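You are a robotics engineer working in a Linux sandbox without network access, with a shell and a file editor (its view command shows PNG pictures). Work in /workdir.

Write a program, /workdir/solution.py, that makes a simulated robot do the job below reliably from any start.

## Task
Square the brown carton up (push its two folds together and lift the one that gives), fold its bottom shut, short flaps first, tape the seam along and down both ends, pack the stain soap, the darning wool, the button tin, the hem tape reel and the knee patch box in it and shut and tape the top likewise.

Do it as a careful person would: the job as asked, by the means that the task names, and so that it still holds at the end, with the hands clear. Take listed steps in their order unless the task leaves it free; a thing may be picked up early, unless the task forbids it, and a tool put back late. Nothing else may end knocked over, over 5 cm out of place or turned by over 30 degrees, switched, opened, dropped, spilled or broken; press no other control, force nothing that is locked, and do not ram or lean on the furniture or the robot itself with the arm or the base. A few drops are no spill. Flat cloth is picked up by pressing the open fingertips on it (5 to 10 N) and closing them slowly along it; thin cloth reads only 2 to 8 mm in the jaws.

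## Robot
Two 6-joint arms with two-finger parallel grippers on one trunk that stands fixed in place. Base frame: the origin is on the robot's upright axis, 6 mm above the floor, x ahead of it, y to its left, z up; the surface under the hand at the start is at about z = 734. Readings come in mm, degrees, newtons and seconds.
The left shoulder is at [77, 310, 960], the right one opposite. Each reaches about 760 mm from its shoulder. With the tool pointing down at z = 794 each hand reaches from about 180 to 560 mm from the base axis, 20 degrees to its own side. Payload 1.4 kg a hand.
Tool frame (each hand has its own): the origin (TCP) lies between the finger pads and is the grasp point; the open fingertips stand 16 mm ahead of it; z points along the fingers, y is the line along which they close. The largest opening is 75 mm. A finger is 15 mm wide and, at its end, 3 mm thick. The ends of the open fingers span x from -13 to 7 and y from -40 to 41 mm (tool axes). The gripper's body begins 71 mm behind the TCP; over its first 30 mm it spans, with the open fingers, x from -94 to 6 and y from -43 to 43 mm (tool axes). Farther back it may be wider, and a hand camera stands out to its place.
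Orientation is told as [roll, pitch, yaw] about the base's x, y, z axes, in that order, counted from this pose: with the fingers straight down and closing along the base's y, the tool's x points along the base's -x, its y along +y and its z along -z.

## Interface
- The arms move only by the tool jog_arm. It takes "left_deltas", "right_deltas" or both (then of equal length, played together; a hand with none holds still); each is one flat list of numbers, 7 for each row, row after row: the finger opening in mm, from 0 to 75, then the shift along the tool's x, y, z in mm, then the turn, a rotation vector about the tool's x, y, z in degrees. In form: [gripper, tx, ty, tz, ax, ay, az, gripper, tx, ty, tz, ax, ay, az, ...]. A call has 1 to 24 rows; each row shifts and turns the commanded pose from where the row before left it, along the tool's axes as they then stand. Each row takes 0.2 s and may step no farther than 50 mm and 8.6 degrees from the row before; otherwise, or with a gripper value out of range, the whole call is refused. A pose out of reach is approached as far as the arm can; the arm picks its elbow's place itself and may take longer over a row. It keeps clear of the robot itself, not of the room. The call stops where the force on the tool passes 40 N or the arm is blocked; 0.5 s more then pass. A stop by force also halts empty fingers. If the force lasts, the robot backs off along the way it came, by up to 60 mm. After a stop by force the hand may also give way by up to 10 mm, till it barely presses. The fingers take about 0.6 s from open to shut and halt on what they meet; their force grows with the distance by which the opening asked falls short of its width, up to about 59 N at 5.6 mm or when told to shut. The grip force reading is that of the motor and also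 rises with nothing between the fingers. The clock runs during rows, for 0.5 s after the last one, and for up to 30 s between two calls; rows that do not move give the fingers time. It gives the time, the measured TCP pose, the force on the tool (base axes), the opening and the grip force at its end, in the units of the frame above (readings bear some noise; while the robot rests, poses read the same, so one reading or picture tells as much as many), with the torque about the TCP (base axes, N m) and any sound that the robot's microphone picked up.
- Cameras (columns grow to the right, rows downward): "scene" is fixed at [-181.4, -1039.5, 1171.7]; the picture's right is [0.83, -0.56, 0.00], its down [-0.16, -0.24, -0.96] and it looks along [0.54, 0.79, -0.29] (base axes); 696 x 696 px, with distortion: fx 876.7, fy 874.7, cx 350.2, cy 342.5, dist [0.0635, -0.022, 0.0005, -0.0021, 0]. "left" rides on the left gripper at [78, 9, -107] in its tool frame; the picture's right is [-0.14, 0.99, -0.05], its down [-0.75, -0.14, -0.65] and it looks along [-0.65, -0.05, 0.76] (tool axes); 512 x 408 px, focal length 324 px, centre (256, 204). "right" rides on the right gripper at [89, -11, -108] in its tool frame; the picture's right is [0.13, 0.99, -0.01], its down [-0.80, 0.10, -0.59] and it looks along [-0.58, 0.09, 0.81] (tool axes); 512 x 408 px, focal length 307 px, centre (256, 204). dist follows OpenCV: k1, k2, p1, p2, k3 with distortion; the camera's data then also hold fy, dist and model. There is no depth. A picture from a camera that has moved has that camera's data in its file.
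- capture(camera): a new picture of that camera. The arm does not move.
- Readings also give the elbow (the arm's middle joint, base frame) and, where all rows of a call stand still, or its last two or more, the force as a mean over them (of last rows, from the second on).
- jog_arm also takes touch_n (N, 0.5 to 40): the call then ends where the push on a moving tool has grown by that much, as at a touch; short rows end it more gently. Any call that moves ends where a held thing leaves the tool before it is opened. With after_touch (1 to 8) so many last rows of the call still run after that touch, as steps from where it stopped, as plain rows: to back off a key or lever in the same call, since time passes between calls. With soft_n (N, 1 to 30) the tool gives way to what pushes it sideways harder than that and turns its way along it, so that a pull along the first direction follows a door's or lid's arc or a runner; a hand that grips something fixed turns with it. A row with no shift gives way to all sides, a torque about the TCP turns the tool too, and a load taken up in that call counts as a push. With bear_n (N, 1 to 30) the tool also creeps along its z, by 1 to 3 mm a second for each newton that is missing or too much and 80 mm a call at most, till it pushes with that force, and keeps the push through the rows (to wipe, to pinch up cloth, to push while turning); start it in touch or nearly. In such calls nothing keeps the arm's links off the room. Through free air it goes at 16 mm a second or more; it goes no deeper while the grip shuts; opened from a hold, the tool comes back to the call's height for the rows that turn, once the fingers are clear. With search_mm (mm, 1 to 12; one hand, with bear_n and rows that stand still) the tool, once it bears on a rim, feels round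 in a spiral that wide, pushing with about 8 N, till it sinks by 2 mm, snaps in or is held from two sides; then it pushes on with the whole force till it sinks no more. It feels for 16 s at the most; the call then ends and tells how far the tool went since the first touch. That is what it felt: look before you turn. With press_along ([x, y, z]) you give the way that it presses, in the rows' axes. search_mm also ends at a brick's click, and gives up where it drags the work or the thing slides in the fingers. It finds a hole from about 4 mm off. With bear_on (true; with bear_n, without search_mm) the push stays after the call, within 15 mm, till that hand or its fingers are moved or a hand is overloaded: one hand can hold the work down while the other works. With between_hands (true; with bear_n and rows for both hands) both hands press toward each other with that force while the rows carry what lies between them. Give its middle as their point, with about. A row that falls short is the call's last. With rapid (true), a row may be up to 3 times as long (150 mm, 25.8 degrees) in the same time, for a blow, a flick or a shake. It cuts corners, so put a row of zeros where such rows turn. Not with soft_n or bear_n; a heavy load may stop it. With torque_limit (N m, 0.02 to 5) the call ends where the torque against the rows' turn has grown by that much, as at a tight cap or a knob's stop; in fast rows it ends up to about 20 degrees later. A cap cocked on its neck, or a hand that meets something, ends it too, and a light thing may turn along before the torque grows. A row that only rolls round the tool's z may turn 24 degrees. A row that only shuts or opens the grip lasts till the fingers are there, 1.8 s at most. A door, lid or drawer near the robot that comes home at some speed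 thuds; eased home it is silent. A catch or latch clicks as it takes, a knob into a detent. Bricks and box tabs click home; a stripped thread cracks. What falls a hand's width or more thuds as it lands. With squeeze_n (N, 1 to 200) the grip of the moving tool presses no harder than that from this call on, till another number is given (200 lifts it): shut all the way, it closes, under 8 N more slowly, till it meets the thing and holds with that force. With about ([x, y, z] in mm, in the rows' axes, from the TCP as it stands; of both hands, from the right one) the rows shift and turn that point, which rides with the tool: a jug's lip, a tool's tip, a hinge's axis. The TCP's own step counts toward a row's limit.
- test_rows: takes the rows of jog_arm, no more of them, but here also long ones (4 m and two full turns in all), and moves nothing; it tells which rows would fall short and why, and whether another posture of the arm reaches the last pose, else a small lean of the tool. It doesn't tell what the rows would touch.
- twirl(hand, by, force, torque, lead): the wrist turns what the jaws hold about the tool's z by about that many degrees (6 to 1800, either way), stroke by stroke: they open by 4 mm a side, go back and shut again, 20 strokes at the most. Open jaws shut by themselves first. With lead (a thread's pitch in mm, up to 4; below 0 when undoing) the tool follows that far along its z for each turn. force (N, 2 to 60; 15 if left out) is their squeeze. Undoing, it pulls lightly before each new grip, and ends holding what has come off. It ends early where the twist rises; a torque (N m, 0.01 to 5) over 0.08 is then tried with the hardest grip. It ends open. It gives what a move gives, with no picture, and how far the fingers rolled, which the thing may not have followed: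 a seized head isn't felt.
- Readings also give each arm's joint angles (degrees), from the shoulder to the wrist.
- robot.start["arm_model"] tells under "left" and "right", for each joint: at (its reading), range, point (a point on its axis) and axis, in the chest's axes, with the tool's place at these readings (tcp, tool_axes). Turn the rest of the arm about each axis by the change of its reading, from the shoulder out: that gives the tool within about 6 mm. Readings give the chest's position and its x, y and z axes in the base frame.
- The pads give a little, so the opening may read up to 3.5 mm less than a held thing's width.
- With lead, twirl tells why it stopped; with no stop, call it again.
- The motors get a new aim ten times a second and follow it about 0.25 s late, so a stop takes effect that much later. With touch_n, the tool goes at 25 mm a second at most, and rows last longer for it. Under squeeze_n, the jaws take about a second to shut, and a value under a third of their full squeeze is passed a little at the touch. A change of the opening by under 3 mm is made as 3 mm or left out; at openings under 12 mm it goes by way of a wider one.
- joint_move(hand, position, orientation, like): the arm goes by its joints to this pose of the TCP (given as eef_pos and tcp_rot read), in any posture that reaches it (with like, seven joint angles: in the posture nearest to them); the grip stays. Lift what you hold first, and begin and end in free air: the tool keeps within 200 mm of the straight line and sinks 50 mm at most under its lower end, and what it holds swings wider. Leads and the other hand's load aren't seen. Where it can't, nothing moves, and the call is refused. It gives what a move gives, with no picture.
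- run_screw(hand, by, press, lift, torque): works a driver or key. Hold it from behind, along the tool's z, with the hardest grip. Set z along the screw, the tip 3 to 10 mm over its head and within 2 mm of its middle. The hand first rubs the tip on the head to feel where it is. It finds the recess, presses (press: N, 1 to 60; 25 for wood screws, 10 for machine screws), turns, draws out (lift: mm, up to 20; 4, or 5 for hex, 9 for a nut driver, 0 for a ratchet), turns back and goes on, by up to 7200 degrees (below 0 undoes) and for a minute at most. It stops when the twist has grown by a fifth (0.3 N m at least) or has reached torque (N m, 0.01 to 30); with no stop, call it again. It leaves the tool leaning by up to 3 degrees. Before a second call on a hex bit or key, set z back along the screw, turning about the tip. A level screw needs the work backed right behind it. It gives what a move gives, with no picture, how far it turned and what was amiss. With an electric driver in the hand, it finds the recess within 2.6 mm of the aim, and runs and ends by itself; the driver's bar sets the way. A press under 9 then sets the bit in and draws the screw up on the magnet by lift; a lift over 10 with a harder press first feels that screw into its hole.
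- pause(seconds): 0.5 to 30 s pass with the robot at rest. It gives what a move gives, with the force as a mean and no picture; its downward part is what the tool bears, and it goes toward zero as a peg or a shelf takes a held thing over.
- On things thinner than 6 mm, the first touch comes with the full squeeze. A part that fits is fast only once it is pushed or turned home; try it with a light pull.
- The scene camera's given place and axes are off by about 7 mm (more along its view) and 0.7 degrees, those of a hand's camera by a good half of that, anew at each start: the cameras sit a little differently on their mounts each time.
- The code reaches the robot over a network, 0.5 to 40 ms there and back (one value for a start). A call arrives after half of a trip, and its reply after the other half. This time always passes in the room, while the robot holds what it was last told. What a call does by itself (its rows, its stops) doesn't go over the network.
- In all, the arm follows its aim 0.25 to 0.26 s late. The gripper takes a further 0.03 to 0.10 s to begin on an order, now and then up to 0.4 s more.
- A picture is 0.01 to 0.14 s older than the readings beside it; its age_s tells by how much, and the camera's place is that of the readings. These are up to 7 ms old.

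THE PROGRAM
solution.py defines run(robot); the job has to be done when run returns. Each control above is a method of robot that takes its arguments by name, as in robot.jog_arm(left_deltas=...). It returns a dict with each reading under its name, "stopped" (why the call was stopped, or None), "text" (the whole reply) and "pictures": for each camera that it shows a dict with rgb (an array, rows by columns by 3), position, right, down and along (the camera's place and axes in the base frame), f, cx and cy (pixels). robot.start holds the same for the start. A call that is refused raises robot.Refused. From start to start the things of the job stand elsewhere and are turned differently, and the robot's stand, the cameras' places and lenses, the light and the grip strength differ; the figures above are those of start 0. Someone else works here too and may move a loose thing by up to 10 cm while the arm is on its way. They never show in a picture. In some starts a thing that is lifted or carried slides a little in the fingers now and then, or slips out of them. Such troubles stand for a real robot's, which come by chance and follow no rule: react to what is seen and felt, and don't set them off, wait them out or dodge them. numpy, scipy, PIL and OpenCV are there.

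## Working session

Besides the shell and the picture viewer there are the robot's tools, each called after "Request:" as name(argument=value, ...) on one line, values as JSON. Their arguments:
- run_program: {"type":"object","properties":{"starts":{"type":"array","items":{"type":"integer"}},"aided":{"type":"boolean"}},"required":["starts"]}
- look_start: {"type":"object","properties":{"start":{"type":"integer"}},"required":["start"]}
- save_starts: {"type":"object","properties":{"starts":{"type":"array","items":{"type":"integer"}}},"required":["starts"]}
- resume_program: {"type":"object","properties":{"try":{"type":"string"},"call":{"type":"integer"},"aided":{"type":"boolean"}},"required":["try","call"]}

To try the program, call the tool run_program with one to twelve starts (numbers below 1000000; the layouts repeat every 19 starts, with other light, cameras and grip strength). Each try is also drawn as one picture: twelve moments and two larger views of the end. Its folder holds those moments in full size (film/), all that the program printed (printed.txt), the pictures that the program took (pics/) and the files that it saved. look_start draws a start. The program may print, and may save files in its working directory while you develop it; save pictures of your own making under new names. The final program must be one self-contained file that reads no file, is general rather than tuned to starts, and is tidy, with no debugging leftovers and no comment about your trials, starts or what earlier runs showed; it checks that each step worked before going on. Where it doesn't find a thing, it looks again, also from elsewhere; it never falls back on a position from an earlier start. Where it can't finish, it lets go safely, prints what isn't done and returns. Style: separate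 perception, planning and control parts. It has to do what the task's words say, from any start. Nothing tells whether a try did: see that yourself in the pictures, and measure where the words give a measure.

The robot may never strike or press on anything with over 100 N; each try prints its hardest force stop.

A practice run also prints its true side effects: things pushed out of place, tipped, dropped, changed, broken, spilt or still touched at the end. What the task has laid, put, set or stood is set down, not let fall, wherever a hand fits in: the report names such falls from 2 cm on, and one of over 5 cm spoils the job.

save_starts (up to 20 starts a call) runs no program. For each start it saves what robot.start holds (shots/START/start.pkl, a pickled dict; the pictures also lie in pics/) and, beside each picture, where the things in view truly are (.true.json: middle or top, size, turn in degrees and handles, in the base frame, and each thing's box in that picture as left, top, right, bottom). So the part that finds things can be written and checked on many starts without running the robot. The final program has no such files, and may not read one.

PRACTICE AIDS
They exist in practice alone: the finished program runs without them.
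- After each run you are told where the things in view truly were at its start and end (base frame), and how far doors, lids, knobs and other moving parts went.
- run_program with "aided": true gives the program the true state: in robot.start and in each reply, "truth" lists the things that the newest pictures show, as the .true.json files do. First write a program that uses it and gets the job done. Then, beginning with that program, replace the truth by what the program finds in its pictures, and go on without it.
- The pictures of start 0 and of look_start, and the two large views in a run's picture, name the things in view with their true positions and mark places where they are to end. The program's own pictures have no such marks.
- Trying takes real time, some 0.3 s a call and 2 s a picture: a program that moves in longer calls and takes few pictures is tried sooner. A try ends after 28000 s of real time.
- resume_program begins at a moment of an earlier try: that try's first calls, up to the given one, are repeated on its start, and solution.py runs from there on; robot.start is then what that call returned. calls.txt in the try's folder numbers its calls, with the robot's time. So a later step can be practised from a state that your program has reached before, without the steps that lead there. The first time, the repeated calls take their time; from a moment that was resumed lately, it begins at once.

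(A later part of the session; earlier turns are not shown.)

```bash
cd /workdir; cat src/70_control.py src/75_bench.py
```

```text
# ============================================================== control: arms

def told_pose(picture):
    return frame(picture['position'], picture['along'], picture['right'])


class Arm:
    """One soft arm: its calibration, where it is meant to be and what was last commanded."""

    def __init__(self, hand, reading):
        self.hand = hand
        SHOULDER[hand], ZERO[hand] = MOUNTED[hand], np.zeros(6)
        self.sag = np.zeros(6)          # lag of the joints that is left over in free air
        self.opening = 75.0
        self.push = np.zeros(3)         # force that the tool is to exert at its working point
        self.point = TIP
        self.held = None                # the thing that it carries, in the tool frame
        self.weight = 0.0
        self.pinching = False
        self.note(reading)
        self.restart(self.read_pose)
        self.told_mount = self.mount = inv(self.read_pose) @ told_pose(reading['pictures'][hand])

    def note(self, reading):
        side = 1 if self.hand == 'right' else -1
        q = reading[f'{self.hand}_joint angles']
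        self.read = vec(side * q[0], q[1], q[3] - 90, q[4], side * (90 - q[5]), side * q[6])
        roll, pitch, yaw = reading[f'{self.hand}_tcp_rot']
        self.read_pose = (shift(reading[f'{self.hand}_eef_pos']) @ turn('z', yaw) @ turn('y', pitch)
                          @ turn('x', roll) @ turn('y', 180))
        self.gap = reading[f'{self.hand}_opening']
        self.told = dict(position=place(self.read_pose).tolist(), orientation=[roll, pitch, yaw], like=list(q))

    @property
    def lag(self):
        return told_joints(self.hand, self.command) - self.read

    @property
    def joints(self):
        return true_joints(self.hand, self.read, self.lag)

    @property
    def pose(self):
        return forward(self.hand, self.joints)

    @property
    def force(self):
        """Force exerted at the working point, from the joints' lag."""
        poses = chain(self.hand, self.read)
        doubt = FRICTION + DRAG * np.abs(gravity(poses))
        per_newton = levers(poses, apply(poses[6], self.point)) / (STIFFNESS * doubt)[:, None]
        return np.linalg.lstsq(per_newton, (self.lag - self.slack - self.sag) / doubt, rcond=None)[0]

    @property
    def emptied(self):
        """Whether the fingers have shut where the held thing was."""
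        return self.held is not None and self.gap < self.held.width - 8

    @property
    def load(self):
        """The held thing in the base frame."""
        return self.held.moved(self.pose @ self.held.pose)

    @property
    def tip(self):
        return apply(self.pose, self.point)

    @property
    def miss(self):
        """What the working point lacks of its aim."""
        return apply(self.aim, self.point) - self.tip

    def spring(self, way):
        """The force that moves the working point this way against the arm's softness."""
        lever = levers(chain(self.hand, self.joints), self.tip)
        return np.linalg.solve(lever.T @ (lever * np.radians(1000) / STIFFNESS[:, None]), way)

    def balls(self, opening):
        own = hand_balls(self.hand, opening)
        return own if self.held is None else np.r_[own, self.held.balls()]

    def correct(self, errors):
        q = inverse(self.hand, self.aim)
        SHOULDER[self.hand], ZERO[self.hand] = MOUNTED[self.hand] + shoulder_error(errors), errors[:6]
        self.aim, self.mount = forward(self.hand, q), remount(self.mount, errors)

    def learn_sag(self):
        if self.held is None and not self.push.any():
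            self.sag = self.sag + .1 * np.clip(self.lag - self.slack - self.sag, -.5, .5)

    def row(self, aim, opening, push):
        """The row that brings the tool to aim, leading it by friction, load and the wanted push."""
        q = inverse(self.hand, aim)
        poses = chain(self.hand, q)
        torque = levers(poses, apply(aim, self.point)) @ push
        if self.held is not None:
            torque += levers(poses, place(aim @ self.held.pose)) @ Z * self.weight
        friction = FRICTION + DRAG * np.abs(gravity(poses) - torque)
        self.slack = np.clip(self.slack + 3 * (q - inverse(self.hand, self.aim)), -friction, friction)
        lead = self.slack + self.sag + torque / STIFFNESS
        motors = 2 * q - true_joints(self.hand, q, lead) + lead
        command = told_tool(self.hand, np.clip(motors, LOWEST + .5, HIGHEST - .5))
        step = inv(self.command) @ command
        step = between(np.eye(4), step, 1 / max(1, norm(place(step)) / 49, norm(rotvec_of(step)) / 8.4))
        self.aim, self.opening, self.push, self.command = aim, opening, push, self.command @ step
        return [float(x) for x in (opening, *place(step), *rotvec_of(step))]

    def restart_aim(self):
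        """Take the place where the tool is for its aim."""
        self.aim, self.push = self.pose, at_most(self.force, 10)

    def restart(self, command):
        self.command, self.slack, self.push = command, np.zeros(6), np.zeros(3)
        self.aim = self.pose


Move = namedtuple('Move', 'poses opening push', defaults=(None, None, None))


class Motion:
    """Plays tool paths on the robot."""

    def __init__(self, robot):
        self.robot = robot
        self.arms = {hand: Arm(hand, robot.start) for hand in HANDS}
        self.heard = ''
        for hand in HANDS:
            self.restart(hand)

    def restart(self, hand):
        """Rows count from a command that cannot be read, so set it to the pose in which the arm stands."""
        arm = self.arms[hand]
        command = arm.read_pose
        with suppress(self.robot.Refused):
            self.note(self.robot.joint_move(hand=hand, **arm.told))
        arm.restart(command)

    def note(self, reply):
        self.heard += reply['text'].partition('heard')[2]
        for arm in self.arms.values():
            arm.note(reply)

    def wait(self, seconds):
        self.note(self.robot.pause(seconds=seconds))

    def play(self, moves, pace=10, rows=1, rest=0, **options):
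        """Lead each hand through its Move's poses, pace mm a row, in at least so many rows a stretch."""
        tracks = {}
        stretches = max(1 if m.poses is None else len(np.reshape(m.poses, (-1, 4, 4))) for m in moves.values())
        for hand, move in moves.items():
            arm = self.arms[hand]
            now = (arm.aim, arm.opening, arm.push)
            tracks[hand] = [np.concatenate([[old], np.broadcast_to(old if new is None else new, (stretches, *np.shape(old)))])
                            for old, new in zip(now, move)]
        steps = []
        for k in range(stretches):
            changes = [inv(poses[k]) @ poses[k + 1] for poses, _, _ in tracks.values()]
            count = int(np.ceil(max(rows, *(max(norm(place(c)) / pace, norm(rotvec_of(c)) / min(pace / 3, 5.5))
                                            for c in changes))))
            for s in np.arange(1, count + 1) / count:
                steps.append({hand: (between(poses[k], poses[k + 1], s), (1 - s) * gaps[k] + s * gaps[k + 1],
                                     (1 - s) * pushes[k] + s * pushes[k + 1])
                              for hand, (poses, gaps, pushes) in tracks.items()})
        for hand in moves:
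            if joint_room(inverse(hand, np.array([step[hand][0] for step in steps]))).min() < -2:
                raise Trouble(f'the {hand} arm cannot reach')
        steps += steps[-1:] * rest
        for first in range(0, len(steps), 24):
            self.send({hand: [x for step in steps[first:first + 24] for x in self.arms[hand].row(*step[hand])]
                       for hand in moves}, options)

    def send(self, rows, options):
        try:
            reply = self.robot.jog_arm(**options, **{f'{hand}_deltas': rows[hand] for hand in rows})
            self.note(reply)
        except self.robot.Refused as refusal:
            reply = dict(stopped=refusal, text='')
        short = [self.arms[hand] for hand in rows if 'out of reach' in reply['text']]
        if reply['stopped'] or any(norm(arm.miss) > 15 for arm in short):
            for hand in HANDS:
                self.restart(hand)
            raise Trouble(f"a move was cut short ({reply['stopped'] or 'out of reach'})")
        for arm in short:
            wanted = arm.aim, arm.push
            self.restart(arm.hand)
            arm.aim, arm.push = wanted
        if any(arm.emptied for arm in self.arms.values()):
            raise Trouble('a thing slipped out of the fingers')

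    def other_arm(self, hand):
        other = self.arms[OTHER[hand]]
        return arm_balls(other.hand, other.joints, other.balls(other.gap))

    def view(self, hand):
        arm = self.arms[hand]
        picture = self.robot.capture(camera=hand)['pictures'][hand]
        q = true_joints(hand, told_joints(hand, told_pose(picture) @ inv(arm.told_mount)), arm.lag)
        return View(hand, np.uint8(picture['rgb']), picture['f'], vec(picture['cx'], picture['cy']) - .5,
                    q, arm.mount, arm.gap, forward(hand, q) @ arm.mount, self.other_arm(hand))

    def travel(self, space, goal, opening=None):
        """Go through free air to a tool pose; the fingers spread only once they are well on their way."""
        hand, arm = space.hand, self.arms[space.hand]
        pace = 20 if arm.held else 32
        corners = free_path(space, inverse(hand, arm.aim), inverse(hand, goal))
        way = []
        for a, b in zip(corners, corners[1:]):
            fine = forward(hand, np.linspace(a, b, 11))
            changes = inv(fine[:-1]) @ fine[1:]
            count = int(10.5 * max(norm(place(changes)).max(), 6 * norm(rotvec_of(changes)).max()) / pace) + 4
            speed = np.minimum(np.minimum(np.arange(count), np.arange(count)[::-1]) + 1, 4)
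            way += [a + s * (b - a) for s in np.cumsum(speed) / speed.sum()]
        if opening is not None:
            opening = np.minimum(opening, np.interp(np.linspace(0, 1, len(way)), (.4, .8), (arm.opening, 75)))
        self.play({hand: Move(forward(hand, np.array(way)), opening)}, pace=40, rest=1)
        arm.learn_sag()
# ============================================================== control: getting about and looking

VANTAGES = ({'left': (115, 40, 500), 'right': (-135, 48, 420)}, {'left': (140, 55, 420), 'right': (-175, 55, 420)},
            {'left': (90, 35, 420), 'right': (-100, 45, 420)})


class Moved(Trouble):
    """A thing is no longer where a move was planned for."""


class Bench(Motion):
    """Moves the arms round what is known of the scene, and looks to keep that knowledge fresh."""

    def __init__(self, robot):
        super().__init__(robot)
        self.left, self.right = self.arms.values()
        self.scene = None
        self.at_work = ()
        self.wary = True

    def space(self, hand, opening=None):
        arm = self.arms[hand]
        if self.scene is None:
            return replace(unseen_space(hand), other=self.other_arm(hand))
        blocks = self.scene.blocks(arm.held and arm.held.name) + self.scene.carton.blocks()
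        return Space(hand, arm.balls(arm.gap if opening is None else opening), self.scene.floor, blocks,
                     self.other_arm(hand))

    def make_room(self, hand, poses, margin):
        """Park the other arm if it is idle and in the way of these poses."""
        other = self.arms[OTHER[hand]]
        space, q = replace(self.space(hand), floor=0, blocks=[]), inverse(hand, poses)
        in_the_way = np.any(space.clearance(q) < np.minimum(replace(space, other=None).clearance(q), margin))
        if in_the_way and other.hand not in self.at_work and not other.push.any():
            self.park(other.hand)

    def move(self, hand, poses=None, opening=None, push=None, **timing):
        if poses is not None:
            self.make_room(hand, poses, 18)
        self.play({hand: Move(poses, opening, push)}, **timing)

    def go(self, hand, goal, opening=None):
        self.make_room(hand, goal, 25)
        self.travel(self.space(hand, opening), goal, opening)

    def park(self, hand):
        self.travel(self.space(hand), forward(hand, PARKED[hand]))

    def back_off(self):
        """Stop pushing, let go of the carton and draw the hands out of whatever they are in."""
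        self.at_work = HANDS
        for hand, arm in self.arms.items():
            arm.point = TIP
            if arm.emptied:
                self.scene.things[arm.held.name] = self.scene.resting(arm.load)
                arm.held, arm.weight = None, 0
            if norm(arm.miss) > 12:
                arm.restart_aim()
            with suppress(Trouble):
                if arm.pinching or arm.push.any():
                    self.move(hand, opening=30 if arm.pinching else None, push=0 * Z, rows=4)
                arm.pinching = False
                if self.space(hand).clearance(arm.joints) < 10:
                    direction = Z if arm.held else unit(.3 * Z - axis(arm.aim, 'z'))
                    self.move(hand, way_out(self.space(hand), arm.aim, direction, (20, 20, 20))[1:], pace=14)
        self.at_work = ()

    def survey(self):
        """Look at the table from many postures, to calibrate the arms and to find everything."""
        views = []
        for seed in range(3):
            for hand, arm in self.arms.items():
                self.park(OTHER[hand])
                for pose in survey_postures(self.space(hand), arm.mount, arm.joints, 14, seed):
                    self.go(hand, pose, 75)
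                    views.append(self.view(hand))
            errors = calibrate(views)
            self.scene = errors and find_scene([view.corrected(errors[view.hand]) for view in views])
            if self.scene:
                for hand, arm in self.arms.items():
                    arm.correct(errors[hand])
                return
        raise Trouble('the things of the job were not found')

    def face(self, hand, target, azimuth, elevation, distance):
        """Turn a hand's camera on the target; a hand that is well placed for it stays where it is."""
        arm = self.arms[hand]
        space = replace(self.space(hand, 75), other=None)
        pose = plan_look(space, arm.mount, target, azimuth, elevation, distance, arm.aim)
        if pose is not arm.aim:
            self.go(hand, pose, None if arm.held else 75)

    def watch(self):
        """Come clear of the carton and find it anew with both cameras."""
        guesses = self.scene.doubts or [self.scene.carton]
        target, views = place(guesses[0].pose), []
        self.back_off()
        for vantage in VANTAGES:
            for hand in reversed(HANDS):
                self.face(hand, target, *vantage[hand])
            views += [self.view(hand) for hand in HANDS]
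            found = find_carton(views, self.scene, guesses)
            if found:
                self.scene.carton, self.scene.doubts = found, []
                return found
        raise Trouble('the carton was not found')

    def locate(self, name):
        """Find a thing anew; a camera goes from place to place till it shows it."""
        thing, views = self.scene.things[name], []
        steeper, reach = (22, 32) if self.scene.holds(thing) else (0, 125)
        hand = 'left' if thing.pose[1, 3] > -100 else 'right'
        bearing = atan2(*(SHOULDER[hand] - place(thing.pose))[1::-1])
        for turned, elevation, distance in ((0, 65, 300), (40, 55, 380), (-40, 55, 380)):
            self.face(hand, place(thing.pose), bearing + turned, elevation + steeper, distance)
            views.append(self.view(hand))
            found = find_thing(views, self.scene, thing, reach)
            if found:
                self.scene.things[name] = found
                return found
        raise Trouble(f'the {name} was not found')

    def glance(self, body, *hands):
        """See that a body is still there; a glance that a full look has just proved wrong is not heeded again."""
        wary, self.wary = self.wary, True
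        carried = [block for arm in self.arms.values() if arm.held for block in arm.load.blocks()]
        if wary and not still_there([self.view(hand) for hand in hands], self.scene, body, carried):
            self.wary = apart(body, self.watch() if body.name == CARTON else self.locate(body.name)) > NOTICED
            raise Moved(f'the {body.name} may have moved')

    def check_grip(self, arm):
        """See whether what a hand holds has slid in its fingers."""
        seen = find_held([self.view(arm.hand)], arm.load)
        if seen:
            arm.held = seen.moved(inv(arm.pose) @ seen.pose)

    def approach(self, expected, **goals):
        """Bring hands to poses and openings beside the carton, and see that it is still there."""
        for hand, (pose, opening) in goals.items():
            self.go(hand, pose, opening)
            self.at_work += (hand,)
        self.glance(self.scene.carton, *HANDS)
        self.scene.doubts = [expected, self.scene.carton]

    def pinch(self, hand):
        self.arms[hand].pinching = True
        self.move(hand, opening=0, rows=4, rest=2, squeeze_n=200)
        if not 1 < self.arms[hand].gap < 12:
            raise Trouble('the fingers missed the flap')

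    def unpinch(self, hand, opening):
        self.move(hand, opening=opening, rows=2, rest=1)
        self.arms[hand].pinching = False

    def pursue(self, act, *details):
        """Begin a move anew as long as what it is aimed at turns out to have moved."""
        for _ in range(4):
            with suppress(Moved):
                return act(self, *details)
        raise Trouble('things keep moving')

    def attempt(self, act, *details):
        """Try a move on the carton and look at what came of it; tells whether the move ran to its end."""
        ended = False
        try:
            self.pursue(act, *details)
            ended = True
        except Trouble as trouble:
            print(f'Setback: {trouble}.')
        self.watch()
        return ended

    def until(self, done, act, *details, tries=3):
        """Repeat a move till the carton is seen to be as wanted."""
        for _ in range(tries):
            if not done(self.scene.carton):
                self.attempt(act, *details)
        if not done(self.scene.carton):
            raise Trouble(f"could not {act.__name__.replace('_', ' ')}")
```

```bash
cd /workdir; cat src/55_plans.py
```

```text
# ============================================================== planning: looking

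PARKED = {'left': vec(5, -20, 10, 70, 0, 0), 'right': vec(-25, -20, 10, 70, 0, 0)}
TABLE_AT_MOST = 770
PAST_FINGERS = 10       # how far from the middle of a picture its open part lies
WHOLE_FINGERS, BUT_TIPS, BUT_PADS = 20, 0, -30


def room(scene, hand, opening, keep=WHOLE_FINGERS, without=None):
    """Space of a hand at work, without the carton; keep tells how much of the fingers must stay clear."""
    balls = hand_balls(hand, opening)
    return Space(hand, balls[balls[:, 2] < keep], scene.floor, scene.blocks(without))


def settle(score, spread, start, what, at_least=-6, **search):
    x, best = best_of(score, spread, np.array(start, float), **search)
    if best < at_least:
        raise Trouble(f'no posture was found to {what}')
    return x


def pointing(azimuth, pitch, roll=0):
    return turn('z', azimuth) @ turn('y', 90 + pitch) @ turn('z', roll)


def unseen_space(hand):
    """What is safe before anything has been seen: well above the table and near the robot."""
    return Space(hand, hand_balls(hand, 75), TABLE_AT_MOST + 80, [Block(shift(900, 0, 900), vec(260, 900, 500))])


def survey_postures(space, mount, start, count, seed):
    """Postures as unlike as can be from which the camera sees the table, in a short order."""
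    hand = space.hand
    q = np.random.default_rng(seed).uniform((-55, -35, -50, -30, -60, -100), (55, 50, 45, 82, 60, 100), (12000, 6))
    camera = forward(hand, q) @ mount
    sight = axis(camera @ turn('x', PAST_FINGERS), 'z')
    distance = (place(camera)[:, 2] - TABLE_AT_MOST) / np.maximum(-sight[:, 2], .01)
    seen = place(camera) + distance[:, None] * sight
    fit = ((distance < 480) & (sight[:, 2] < -.5) & (np.abs(seen[:, 0] - 530) < 140) & (place(camera)[:, 0] > 150)
           & (np.abs(seen[:, 1] - (0 if hand == 'left' else -230)) < (220 if hand == 'left' else 340)))
    q = q[fit]
    q = q[space.clearance(q) > 40]
    chosen = [q[0]]
    while len(chosen) < count:
        chosen.append(q[norm((q[:, None] - chosen) / q.std(0)).min(1).argmax()])
    ordered = [start]
    while chosen:
        ordered.append(chosen.pop(np.abs(chosen - ordered[-1]).sum(1).argmin()))
    return forward(hand, np.array(ordered[1:]))


def plan_look(space, mount, target, azimuth, elevation, distance, present):
    """Tool pose whose camera sees the target past the fingers from about that direction; the present one if it will do."""
    def tool(x):
        sight = shift(target) @ pointing(180 + x[..., 0], x[..., 1], x[..., 2]) @ shift(0, 0, -x[..., 3])
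        return sight @ turn('x', -PAST_FINGERS) @ inv(mount)

    def score(x):
        off = (x[:, [0, 1, 3]] - (azimuth, elevation, distance)) / (12 / cos(elevation), 8, distance / 12)
        return space.ease(tool(x), 20) - (off**2).sum(1) - np.abs(inverse(space.hand, tool(x))[:, 5]) / 30

    starts = [(azimuth, elevation, roll, distance) for roll in range(0, 360, 45)]
    best = tool(settle(score, (20, 10, 25, 30), starts, 'look', -25, rounds=6))
    facing = unit(apply(inv(present @ mount @ turn('x', PAST_FINGERS)), target))[2] > cos(8)
    return present if facing and norm(place(present @ mount) - place(best @ mount)) < distance / 5 else best


def way_out(space, pose, direction, steps):
    """Poses, one after another, that draw the fingertips away in a direction, turning the hand as needed."""
    way = [pose]
    for step in steps:
        def moved(x, tip=apply(way[-1], TIP), step=step):
            return shift(tip + step * direction + x[..., :3]) @ spin(x[..., 3:]) @ shift(-tip) @ way[-1]

        def score(x):
            cost = .15 * norm(x[:, :3]) + .2 * norm(x[:, 3:]) + np.abs(x[:, :3] @ direction)
            return space.ease(moved(x), 10) - cost

        way.append(moved(best_of(score, vec(1, 1, 1, .5, .5, .5) * step / 5, rounds=6, count=80)[0]))
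    return np.array(way)


# ============================================================== planning: the carton

FORK, WIDE_FORK = 45, 70
LEDGE_CORNER = vec(5, -3, 16)
OUTER_TIP, INNER_TIP = TIP - Y * WIDE_FORK / 2, TIP + Y * (FORK / 2 + 1.5)
DOWN = frame(0 * Z, -Z, -Y)
PLANTED_TO = 50


def plan_ledge(scene):
    """The left fingertips beside the strip of the lower long flap that the upper layer leaves bare."""
    space = room(scene, 'left', 0, BUT_PADS).besides([*scene.carton.blocks(), Block(BODY[0].pose, BODY[0].half + 10)])

    def tool(x, y, z):
        return scene.carton.left_fold @ shift(124, y, z) @ pointing(*x.T) @ shift(-LEDGE_CORNER)

    def score(x):
        ease = space.least(tool(x, -136, 0), tool(x, -128, 4), enough=5)
        return ease - np.abs(x - (14, 42, 90)) @ (.08, .15, .3) - over(8, x[:, 0])

    x = settle(score, (10, 6, 5), (14, 42, 90), 'hold the flat carton down', -15)
    return lambda y, z: tool(x, y, z)


def plan_lift(scene):
    """The right hand's outer finger as a ramp under the right fold, near the held flap."""
    space = room(scene, 'right', WIDE_FORK, BUT_PADS)

    def tool(x, corner, out=0, up=0):
        at = shift(LENGTH + (WIDTH - 3) * cos(corner) + out, -100, 1.5 + (WIDTH - 3) * sin(corner) + up)
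        return scene.carton.left_fold @ at @ turn('y', x[..., 0]) @ DOWN @ turn('y', x[..., 1]) @ shift(-OUTER_TIP)

    def score(x):
        return space.least(tool(x[:, None], vec(0, 20, 50), 16, 6), enough=8) - np.abs(x - (35, 0)) @ (.3, .2)

    x = settle(score, (10, 10), (35, 0), 'lift the fold')
    return lambda *where: tool(x, *where)


def plan_squaring(scene):
    """Both hands on the folds, as functions of the corner's angle.

    The left fingertips first stand on the table as a stop. They would jam if they slid on it,
    so they rise up the wall before the carton is slid into the open.
    """
    carton, start = scene.carton, scene.carton.left_fold @ shift(-6, 0, 0)
    rising, sliding, there = np.maximum(PLANTED_TO + vec(0, 12, 46), carton.corner + vec(0, 6, 25))
    nearby = corners_of([block for name in (TRAY, *GOODS) for block in scene.things[name].blocks()])
    for slide in range(50 * (carton.corner < 45), 131, 20):
        goal = shift(490, min(start[1, 3] - slide, -40), start[2, 3]) @ turn('z', -86)
        if block_distance(nearby, carton.lying(goal, 135).blocks()).min() > 40:
            break

    def fold(corner):
        return between(start, goal, np.interp(corner, (sliding, there), (0, 1)))

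    def left(x, corner, out=0, up=0):
        lean = np.maximum(x[..., 0], np.interp(corner, (60, 104), (12, 50)))
        risen = np.interp(corner, (rising, sliding), (0, 14))
        at = fold(corner) @ shift(risen * cos(corner) - 3 - out, 0, risen * sin(corner) + 1 + up)
        return at @ turn('y', -lean) @ DOWN @ turn('y', x[..., 1]) @ shift(-TIP)

    def right(x, corner, out=0, up=0):
        behind = (FORK + 1.5) / cos(20) - np.interp(corner, (0, 100, 135), (0, 3, 12))
        at = fold(corner) @ shift(LENGTH + WIDTH * cos(corner) + out - behind, 0, 2 * BOARD + WIDTH * sin(corner) + up)
        return at @ turn('y', 20) @ DOWN @ turn('y', x[..., 1]) @ shift(-INNER_TIP)

    def choose(hand, tool, opening, last):
        space = room(scene, hand, opening, BUT_PADS)
        corners = np.linspace(carton.corner, last, 6)
        x = settle(lambda x: space.least(tool(x[:, None], corners), tool(x, corners[0], .8 * opening))
                   - np.abs(x - (12, 0)) @ (.2, .1), (10, 20), (12, 0), 'push the folds together', rounds=5)
        return lambda *where: tool(x, *where)

    return choose('left', left, 0, 108), choose('right', right, FORK, 138), fold, carton.lying(goal, 82)


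def plan_standing(scene):
    """Way in, and way of the right hand that stands the carton up by its upper long flap, over the far edge."""
    carton = scene.carton
    stood = scene.standing(carton, *scene.sideways)
    edge = shift(apply(inv(carton.pose) @ carton.flap(3, lower=True), (0, 0, FLAP)))
    raised = np.arange(0, 91, 6.)
    course = between(level(carton.pose @ edge), level(stood.pose @ edge), np.interp(raised, (0, 60), (0, 1)))
    lift = shift(0, 0, np.interp(raised, (0, 10, 55, 63), (0, 14, 14, -2)))
    rolling = carton.moved(lift @ course @ turn('x', 90 - raised) @ inv(edge))
    space = room(scene, 'right', 20)

    def pinch(x, roll):
        return shift(x[..., 2], 0, 42) @ turn('y', 180 + x[..., 3]) @ turn('z', roll) @ shift(-TIP)

    def way(x, roll):
        bend = x[..., 0] + (x[..., 1] - x[..., 0]) * np.interp(raised, (0, 60, 90), (0, .42, 1))
        return rolling.flap(1, bend) @ pinch(x, roll)

    def score(x):
        cost = np.abs(x[:, :4] - (-15, 0, -10, 0)) @ (.15, .6, .2, .1)
        return space.least(way(x[:, None], 180 * (x[:, 4:] > 0))[:, ::3], enough=8) - cost + 8

    x = settle(score, (8, 5, 5, 10, 1), (-28, 8, -10, 0, 0), 'stand the carton up')
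    poses = way(x, 180 * (x[4] > 0))
    astride = shift(apply(carton.flap(1), (x[2], 0, 58)) - place(poses[0])) @ poses[0]
    lying = room(scene, 'right', 60).besides(carton.blocks())
    return way_out(lying, astride, axis(carton.pose, 'z'), (25, 25))[::-1], poses, stood


PINCHED_TO, PRESSED_TO, TUCKED_TO = 57, 125, 149


def fold_gap(angle):
    return np.interp(angle, (PINCHED_TO, PINCHED_TO + 1, PINCHED_TO + 20), (3, 15, 40))


def plan_fold(scene, k):
    """The right hand on a short flap, by the flap's angle: it pinches first, then presses with one finger."""
    carton = scene.carton
    pinched, pressed = np.linspace(carton.upper[k], PINCHED_TO, 3), np.linspace(PINCHED_TO + 8, PRESSED_TO, 5)
    shut, apart = (room(scene, 'right', opening, BUT_TIPS).besides(carton.blocks([k])) for opening in (4, 40))
    flap = replace(room(scene, 'right', 40, BUT_PADS), blocks=[carton.flap_block(k, pressed)])
    usual = np.r_[0, 0, -PINCHED_TO * axis(carton.flap(k), 'x'), 0]

    def tool(x, angle, out=0, turned_as=None):
        turned_as = angle if turned_as is None else turned_as + 0 * angle
        side = np.where(x[..., 5] > 0, 1, -1)
        axes = carton.flap(k, np.minimum(turned_as, PINCHED_TO)) @ turn('y', 180 + x[..., 1])
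        axes = axes @ turn('z', 90 - 90 * side)
        axes = spin(x[..., 2:5] * np.interp(turned_as, (PINCHED_TO, 110), (0, 1))[..., None]) @ axes
        at = place(carton.flap(k, angle) @ shift(x[..., 0], 1.5, 58 + out))
        return shift(at - place(axes)) @ axes @ shift(-TIP) @ shift(0, -side * fold_gap(turned_as) / 2, 0)

    def score(x):
        late = tool(x[:, None], pressed)
        ease = np.min([shut.least(tool(x[:, None], pinched)), apart.least(late, tool(x, pinched[0], 30)),
                       2 * flap.least(late)], 0)
        return ease - np.abs(x[:, :2]) @ (.02, .03) - over(np.abs(x[:, 0]), 45) - .02 * norm((x - usual)[:, 2:5])

    x = settle(score, (25, 25, 15, 15, 25, 1), usual, 'fold a short flap', rounds=9)
    return lambda *where, **more: tool(x, *where, **more)


def tuck_gap(angle):
    return np.interp(angle, (100, 135, TUCKED_TO), (75, 60, 34))


def plan_tuck(scene, k):
    """The right hand astride a short flap and its wall, one fingertip on the flap, by the flap's angle."""
    carton = scene.carton
    space = room(scene, 'right', 68, BUT_TIPS)
    space = space.besides([part(j) for j in LONG for part in (carton.flap_block, carton.wall_block)])

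    def tool(x, angle, off=0):
        axes = carton.flap(k, 90 + TUCKED_TO / 2 + x[..., 2])
        at = place(carton.flap(k, angle) @ shift(x[..., 0], BOARD / 2, 57)) + vec(0, 0, off)
        return (shift(at - place(axes)) @ axes @ shift(0, -tuck_gap(angle) / 2, 0)
                @ turn('y', x[..., 1]) @ turn('z', 180 * (x[..., 3] > 0)) @ shift(-TIP))

    def score(x):
        ease = space.least(tool(x[:, None], vec(80, 110, 135), vec(20, 0, 0)))
        return ease - np.abs(x[:, :2]).sum(1) * .02 - .03 * x[:, 2]**2

    x = settle(score, (20, 20, 5, 1), (0, 0, 0, 0), 'crease a short flap', rounds=6)
    return lambda *where: tool(x, *where)


def plan_slide(scene, x, y, yaw):
    """Way in, and way of the right hand that slides the standing carton by a long flap to a place and heading."""
    carton, start = scene.carton, place(scene.carton.pose)
    least = wrap(yaw - heading(carton.pose), 180)
    s = np.linspace(0, 1, 9)

    def option(k, by):
        space = room(scene, 'right', 40, BUT_TIPS).besides(carton.blocks([k]))
        course = shift(start + s[:, None] * (vec(x, y, start[2]) - start)) @ turn('z', by * s) @ shift(-start)

        def pinch(p, out=0):
            at = carton.flap(k, carton.upper[k] + p[..., 2]) @ shift(p[..., 0], 0, 50 + out)
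            return at @ turn('y', 180 + p[..., 1]) @ turn('z', 180 * (p[..., 3] > 0)) @ shift(-TIP)

        def score(p):
            on_the_way = joint_room(inverse('right', course[::2] @ pinch(p[:, None], 35 * s[::2]**4))).min(1) - 3
            cost = np.abs(p[:, :2]).sum(1) * .03 + .02 * p[:, 2]**2 + over(np.abs(p[:, 0]), 70) + abs(by) / 40
            return np.minimum(space.least(pinch(p), pinch(p, 35)), on_the_way) - cost

        p, best = best_of(score, (30, 25, 4, 1), rounds=5)
        return best, np.array([pinch(p, 35), pinch(p)]), course @ pinch(p), carton.moved(course[-1] @ carton.pose)

    turns = (least, least - 180 * np.sign(least)) if abs(least) > 60 else (least,)
    best, *plan = max((option(k, by) for k in LONG for by in turns), key=lambda found: found[0])
    if best < -10:
        raise Trouble('no posture was found to slide the carton')
    return plan


def side_flaps(carton):
    """The long flap on each hand's side."""
    return dict(zip(HANDS, sorted(LONG, key=lambda k: -carton.wall(k)[1, 3])))


BROKEN_AT, BROKEN_REST = 52, 27


def plan_breaking(scene, k):
    """The right hand pinching a long flap, by the flap's angle."""
    carton = scene.carton
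    shut, apart = (room(scene, 'right', opening, BUT_TIPS).besides(carton.blocks([k])) for opening in (4, 40))

    def tool(x, angle, out=0):
        at = carton.flap(k, angle) @ shift(x[..., 0], 0, 56 + out)
        return at @ turn('y', 180 + x[..., 1]) @ turn('z', 180 * (x[..., 2] > 0)) @ shift(-TIP)

    def score(x):
        bent = shut.least(tool(x[:, None], np.linspace(carton.upper[k], BROKEN_AT, 3)), enough=8)
        ease = np.minimum(bent, apart.least(tool(x[:, None], vec(carton.upper[k], BROKEN_REST), 40)))
        return ease - .02 * np.abs(x[:, :2]).sum(1) - over(np.abs(x[:, 0]), 65)

    x = settle(score, (20, 20, 1), np.outer((-1, 0, 1), (50, 65, 0)), 'bend a long flap')
    return lambda *where: tool(x, *where)


def plan_long_flap(scene, hand):
    """Shut fingertips on the outside of this hand's long flap, by the flap's angle."""
    carton = scene.carton
    k, angles = side_flaps(carton)[hand], np.linspace(0, 90, 4)
    outward = axis(carton.wall(k), 'y')
    far_half = Block(frame(place(carton.pose) - 300 * outward, outward, Z), vec(900, 900, 300))
    space = room(scene, hand, 0, BUT_TIPS).besides([far_half, *carton.blocks([k])])
    flap = replace(space, blocks=[carton.flap_block(k, angles)])

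    def tool(x, angle, off=0):
        at = shift(place(carton.flap(k, angle) @ shift(0, BOARD / 2 + 1 + off, 60)))
        return at @ spin(x[..., :3]) @ frame(0 * Z, -outward - Z, -Z) @ turn('z', x[..., 3]) @ shift(-TIP)

    def score(x):
        poses = tool(x[:, None], angles)
        return np.minimum(space.least(poses, tool(x, 0, 25), enough=15), 1.5 * flap.least(poses)) - .03 * norm(x[:, :3])

    x = settle(score, (20, 20, 20, 60), (0, 0, 0, 0), 'fold a long flap')
    return lambda *where: tool(x, *where)


def plan_turning_over(scene):
    """Course of an axle through the long walls and the centre of weight, and the hands at its ends.

    Only the pads grip, not the fingers' slick backs, so one hand must always be square to its wall:
    the left one at first, and the right one when the left has to rise clear of the goods.
    """
    carton, (x, y, yaw) = scene.carton, scene.upturned
    leftward = axis(carton.wall(side_flaps(carton)['left']), 'y')
    start = frame(apply(carton.pose, (0, 0, -14)), Z, np.cross(leftward, Z))
    end = shift(x, y, scene.floor + 14 + (HEIGHT + BOARD) / 2) @ turn('z', yaw)
    by = 45 + wrap(135 - atan2(*axis(inv(start) @ carton.pose, 'z')[::2]))
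    share = np.clip(np.arange(-3, 11) / 6, 0, 1)
    course = between(start, end, share)
    course[:, 2, 3] = np.interp(range(14), (0, 3, 9, 13),
                                (start[2, 3], scene.floor + 195, scene.floor + 170, end[2, 3]))
    checked = [0, 3, 5, 7, 9, 11, 12, 13]

    def grip(hand, side, shifting, duty):
        space = room(scene, hand, 0, BUT_PADS)
        inward = -side * axis(course[checked], 'y') - .05 * Z

        def tool(p, k, off=0):
            tilt = p[..., :2] + p[..., 3:] * np.interp(k, *shifting)[..., None]
            at = course[k] @ shift(0, side * (WIDTH / 2 + BOARD + 2 + off), 0)
            return at @ pointing(tilt[..., 0] - 90 * side, tilt[..., 1], p[..., 2] - side * by * share[k]) @ shift(-TIP)

        def score(p):
            poses = tool(p[:, None], checked)
            edgewise, flatwise = ((axis(poses, name) * inward).sum(-1) for name in 'xy')
            skew = np.max([np.abs(flatwise), .03 - edgewise, edgewise - .35], 0)
            ease = space.least(poses, tool(p[:, None], [0, 13], 25), enough=8)
            return ease - skew**2 @ duty - over(skew, .5).max(1) * 60 - .03 * norm(p[:, 3:])

        starts = [(0, 8, roll, 0, 5) for roll in range(0, 360, 60)]
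        p = settle(score, (10, 6, 30, 8, 10), starts, 'turn the carton over', -10, rounds=9)
        return lambda *where: tool(p, *where)

    tools = {'left': grip('left', 1, ((10, 11, 12, 13), (0, .1, .5, 1)), (90, 90, 90, 90, 90, 90, 10, 3)),
             'right': grip('right', -1, ((3, 9), (0, 1)), (2, 2, 2, 2, 30, 60, 90, 90))}
    return course, tools, carton.moved(end @ turn('y', by) @ inv(start) @ carton.pose)


# ============================================================== planning: taping

GUN_GRIP = shift(-50, HANDLE[1], -5) @ turn('y', 150)
OFF_END = LENGTH / 2 + BOARD + ROLLER_RADIUS

# The roller's course in the lid's frame: along, up, the gun's lean, the force on the carton and
# the direction in which tape is drawn, if it is. It goes round the corners in the air.
Roll = namedtuple('Roll', 'along up lean press draw', defaults=(None,))
READY = Roll(-142, -5, 24, 0)
UP_FAR_END = [Roll(-138, -51, 20, 0), Roll(-OFF_END, -51, 19, 1), Roll(-OFF_END, -51, 19, 5.5),
              *(Roll(-OFF_END, up, 19, 5.5, 90) for up in (-42, -31, -20)), Roll(-OFF_END, -10, 21, 5, 90)]
ONTO_LID = [Roll(-OFF_END, 5, 23, 0, 90), Roll(-120, 22, 26, 0, 80), Roll(-108, 24, 28, 0, 45),
            Roll(-103, 12, 30, 2, 0), Roll(-100, 12, 30, 8, 0), Roll(-85, 12, 32, 9, 0), Roll(-70, 12, 34, 9, 0),
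            Roll(-70, 12, 34, 9)]
ALONG_SEAM = [Roll(along, 12, 40 + along / 12, 9, 0) for along in (-55, -30, 0, 30, 60, 85, 100)]
DOWN_NEAR_END = [Roll(106, 12, 50, 6, 0), Roll(120, 12, 50, 0, 0), Roll(134, 4, 50, 0, -30), Roll(135, -8, 50, 0, -60),
                 Roll(OFF_END, -12, 50, 2, -90), Roll(OFF_END, -15, 50, 5.5, -90), Roll(OFF_END, -28, 50, 5.5, -90),
                 Roll(OFF_END, -40, 49, 5.5, -90)]
CUTTING = [Roll(OFF_END, up, lean, 5.5, -90) for up, lean in ((-50, 48), (-54, 41), (-56, 34), (-58, 26), (-59, 18))]
AWAY = [Roll(145, 10, 42, 0), Roll(100, 60, 42, 0)]


def gun_at(lid, roll):
    return lid @ shift(roll.along, 0, roll.up) @ turn('y', roll.lean) @ frame(0 * Z, Y, -Z) @ shift(-ROLLER)


def taping_ease(scene, lids):
    """For each lid, the least ease of the left arm on it and of the right arm and the gun on their way over it."""
    balls = np.r_[hand_balls('right', 20), Thing(GUN, inv(GUN_GRIP)).balls()]
    extremes = READY, UP_FAR_END[0], ONTO_LID[1], ALONG_SEAM[-1], *DOWN_NEAR_END[3::3], CUTTING[0], CUTTING[-1]
    right = Space('right', balls, scene.floor, [scene.backdrop]).least(*(gun_at(lids, r) @ GUN_GRIP for r in extremes))
    return np.minimum(right, joint_room(inverse('left', shift(18 * Z) @ beside_seam(lids))) - 3)


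def plan_taping_place(scene):
    """Place and heading of the carton at which the gun gets all along the seam."""
    tray = scene.things[TRAY].blocks()

    def score(x):
        cartons = [scene.carton.moved(shift(x[:, 0], x[:, 1], scene.carton.pose[2, 3]) @ turn('z', x[:, 2] + astray))
                   for astray in (-2, 2)]
        foot = corners_of(cartons[0].blocks()[:4]) * (1 - Z) + scene.floor * Z
        ease = np.min([taping_ease(scene, carton.lid) for carton in cartons], 0)
        return ease - over(30, block_distance(foot, tray).min(1)) - over(np.abs(x[:, 1] + 165), 30) * .1

    return settle(score, (20, 20, 5), (475, scene.upturned[1], 175), 'tape the carton', -15)


def plan_straddle(scene):
    """The left hand with a fingertip on each long flap, and its opening, by the flaps' angle."""
    carton, gun = scene.carton, Thing(GUN, gun_at(scene.carton.lid, ONTO_LID[-1]))
    angles = np.linspace(min(carton.upper[1], carton.upper[3]), 90, 3)
    space = room(scene, 'left', 40, BUT_PADS)
    space = space.besides(carton.blocks(range(4)) + [carton.flap_block(k, angles) for k in LONG] + gun.blocks())
    right_arm = arm_balls('right', inverse('right', gun.pose @ GUN_GRIP), hand_balls('right', gun.width))
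    taping = replace(space, blocks=[], other=right_arm)

    def tool(x, angle, up=0):
        height = 67 * cos(angle) + BOARD / 2 * (sin(angle) - 1) + up
        return carton.lid @ shift(0, 0, height) @ pointing(180 + x[..., 0], x[..., 1]) @ shift(-TIP)

    def score(x):
        ease = np.minimum(space.least(tool(x[:, None], angles), enough=15), taping.ease(tool(x, 90)))
        return ease - .15 * np.abs(x[:, 0])

    x = settle(score, (10, 10), (-30, 35), 'hold the long flaps down', rounds=6)

    def opening(angle):
        return np.minimum((WIDTH + BOARD * (1 + cos(angle)) - 134 * sin(angle)) / cos(x[0]), 75)

    return lambda *where: tool(x, *where), opening


def beside_seam(lid):
    """The left fingertips on the lid, clear of the passing gun."""
    return lid @ shift(-40, -58, 0) @ pointing(125, 40) @ shift(-TIP)


# ============================================================== planning: the goods

Pick = namedtuple('Pick', 'hand way grip')

# Places along the carton, across it away from the robot, and above its floor. What stands tall is in the middle,
# where the short flaps pass it as they are creased.
SLOTS = {'stain soap': (-44, 31, 0), 'darning wool': (0, -32, 0), 'button tin': (36, 31, 0),
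         'hem tape reel': (-4, -33, 40), 'knee patch box': (0, 34, 28)}


def grip_on(thing, tilt):
    """The tool in a thing's frame, tilted about the line along which it closes."""
    return shift(0, 0, abs(thing.half[2] - 14)) @ turn('y', 180 + tilt) @ shift(2, 0, -9)


def wide_opening(thing):
    return min(max(thing.width + 18, 55), 75)


def plan_way_up(scene, hand, thing, tool):
    """A hand's way up from a lying thing."""
    return way_out(room(scene, hand, wide_opening(thing), BUT_PADS, thing.name), tool, Z, (35, 45))


def resting(thing, lean, tip):
    """A thing's pose, counted from its place at rest, when it stands tilted on an edge."""
    return shift(0, 0, thing.half[1] * np.abs(sin(lean)) + thing.half[0] * np.abs(sin(tip))) @ spin(vec(lean, tip, 0))


def plan_pick(scene, hand, thing, tilt=None):
    """How a hand takes a thing, with that tilt if one is given; None if it cannot."""
    space = room(scene, hand, wide_opening(thing), without=thing.name).besides(scene.carton.blocks())
    space.floor -= 10
    space.blocks = [block for block in space.blocks if block.paint != 'wood']

    def grip(x):
        spun = x[..., 2] if thing.round else 180 * np.round(x[..., 2] / 180)
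        return turn('z', spun), grip_on(thing, x[..., 0] if tilt is None else tilt + 0 * x[..., 0])

    def tool(x):
        spun, held = grip(x)
        return thing.pose @ spun @ turn('x', x[..., 1]) @ held

    def score(x):
        cost = np.abs(x[:, :2]) @ (.03, .25) + over(np.abs(x[:, :2]), (35, 15)).sum(1)
        return space.least(tool(x), shift(0, 0, 30) @ tool(x), enough=8) - cost

    x, best = best_of(score, (15, 6, 120))
    if best < -3:
        return None
    return Pick(hand, way_out(space, tool(x), Z, (35, 40)), grip(x)[1])


def stowing_tilt(thing):
    """The tilt of the grip at which the hand fits in the carton over a thing's place."""
    return 3 - abs(SLOTS[thing.name][0]) / 2


def plan_stowing(scene, held):
    """The right hand's way from the held thing's place in the carton up into the open."""
    carton, (along, across, up) = scene.carton, SLOTS[held.name]
    bottom = carton.pose @ turn('z', 180 * (carton.pose[0, 1] < 0)) @ shift(0, 0, 6 - HEIGHT / 2)
    slot = bottom @ shift(along, across, up + held.half[2]) @ turn('z', 180 * (along < 0))
    shaft = [Block(block.pose @ shift(0, 60, 0), block.half + (0, 60, 0))
             for k in range(4) for block in (carton.wall_block(k), carton.flap_block(k))]
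    space = replace(room(scene, 'right', held.width, BUT_TIPS), blocks=shaft)
    beside = [block for block in scene.blocks(held.name) if block.pose[2, 3] + block.half[2] > slot[2, 3]]
    balls = held.balls()

    def tool(x):
        return slot @ shift(x[..., 2], x[..., 3], 0) @ resting(held, x[..., 0], x[..., 1]) @ inv(held.pose)

    def score(x):
        free = (block_distance(apply(tool(x), balls[:, :3]), beside) - balls[:, 3]).min(1)
        cost = .1 * np.abs(x).sum(1) + over(np.abs(x), (10, 10, 10, 5)).sum(1)
        return space.least(tool(x), enough=10) - over(9, free) - cost

    x = settle(score, (6, 3, 4, 3), (0, 0, 0, 0), f'put the {held.name} in the carton', -15, rounds=7)
    return way_out(space, tool(x), Z, (25, 25, 30, 40, 40, 40))


def plan_handing_on(scene, thing, pick, tilt):
    """A free place, on the tray or the table, where the left hand can leave a thing for the right one."""
    tray = scene.things[TRAY]
    others = [block for block in scene.blocks(thing.name) if block.paint != 'wood'] + scene.carton.blocks()
    left, right = (Space(hand, hand_balls(hand, wide_opening(thing)), scene.floor - 10, others) for hand in HANDS)

    def spot(x):
        flat = shift(x[..., 0], x[..., 1], 0) @ turn('z', x[..., 2])
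        outside = (np.abs(apply(inv(tray.pose) @ flat, CORNERS * thing.half)[..., :2]) - tray.half[:2]).max(-1)
        on_tray = outside.max(-1) < 0
        margin = np.where(on_tray, 8 - outside.max(-1), outside.min(-1))
        return shift(0, 0, scene.floor + on_tray * 2 * tray.half[2] + thing.half[2]) @ flat, margin

    def giving(x):
        return spot(x)[0] @ resting(thing, x[..., 3], x[..., 4]) @ pick.grip

    def score(x):
        there, margin = spot(x)
        taking = [right.least(there @ turn('z', spun) @ grip_on(thing, tilt), enough=10) for spun in (0, 180)]
        free = block_distance(apply(there, CORNERS * thing.half), others).min(1) - 8
        ease = np.min([left.least(giving(x)), np.max(taking, 0), margin, free], 0)
        return ease - over(350, x[:, 0]) - np.abs(x[:, 3:]).sum(1) * .3

    x = settle(score, (60, 90, 120, 4, 4), (390, -20, 0, 0, 0), f'hand the {thing.name} on', -2, count=300)
    return way_out(left, giving(x), Z, (35, 40))
```

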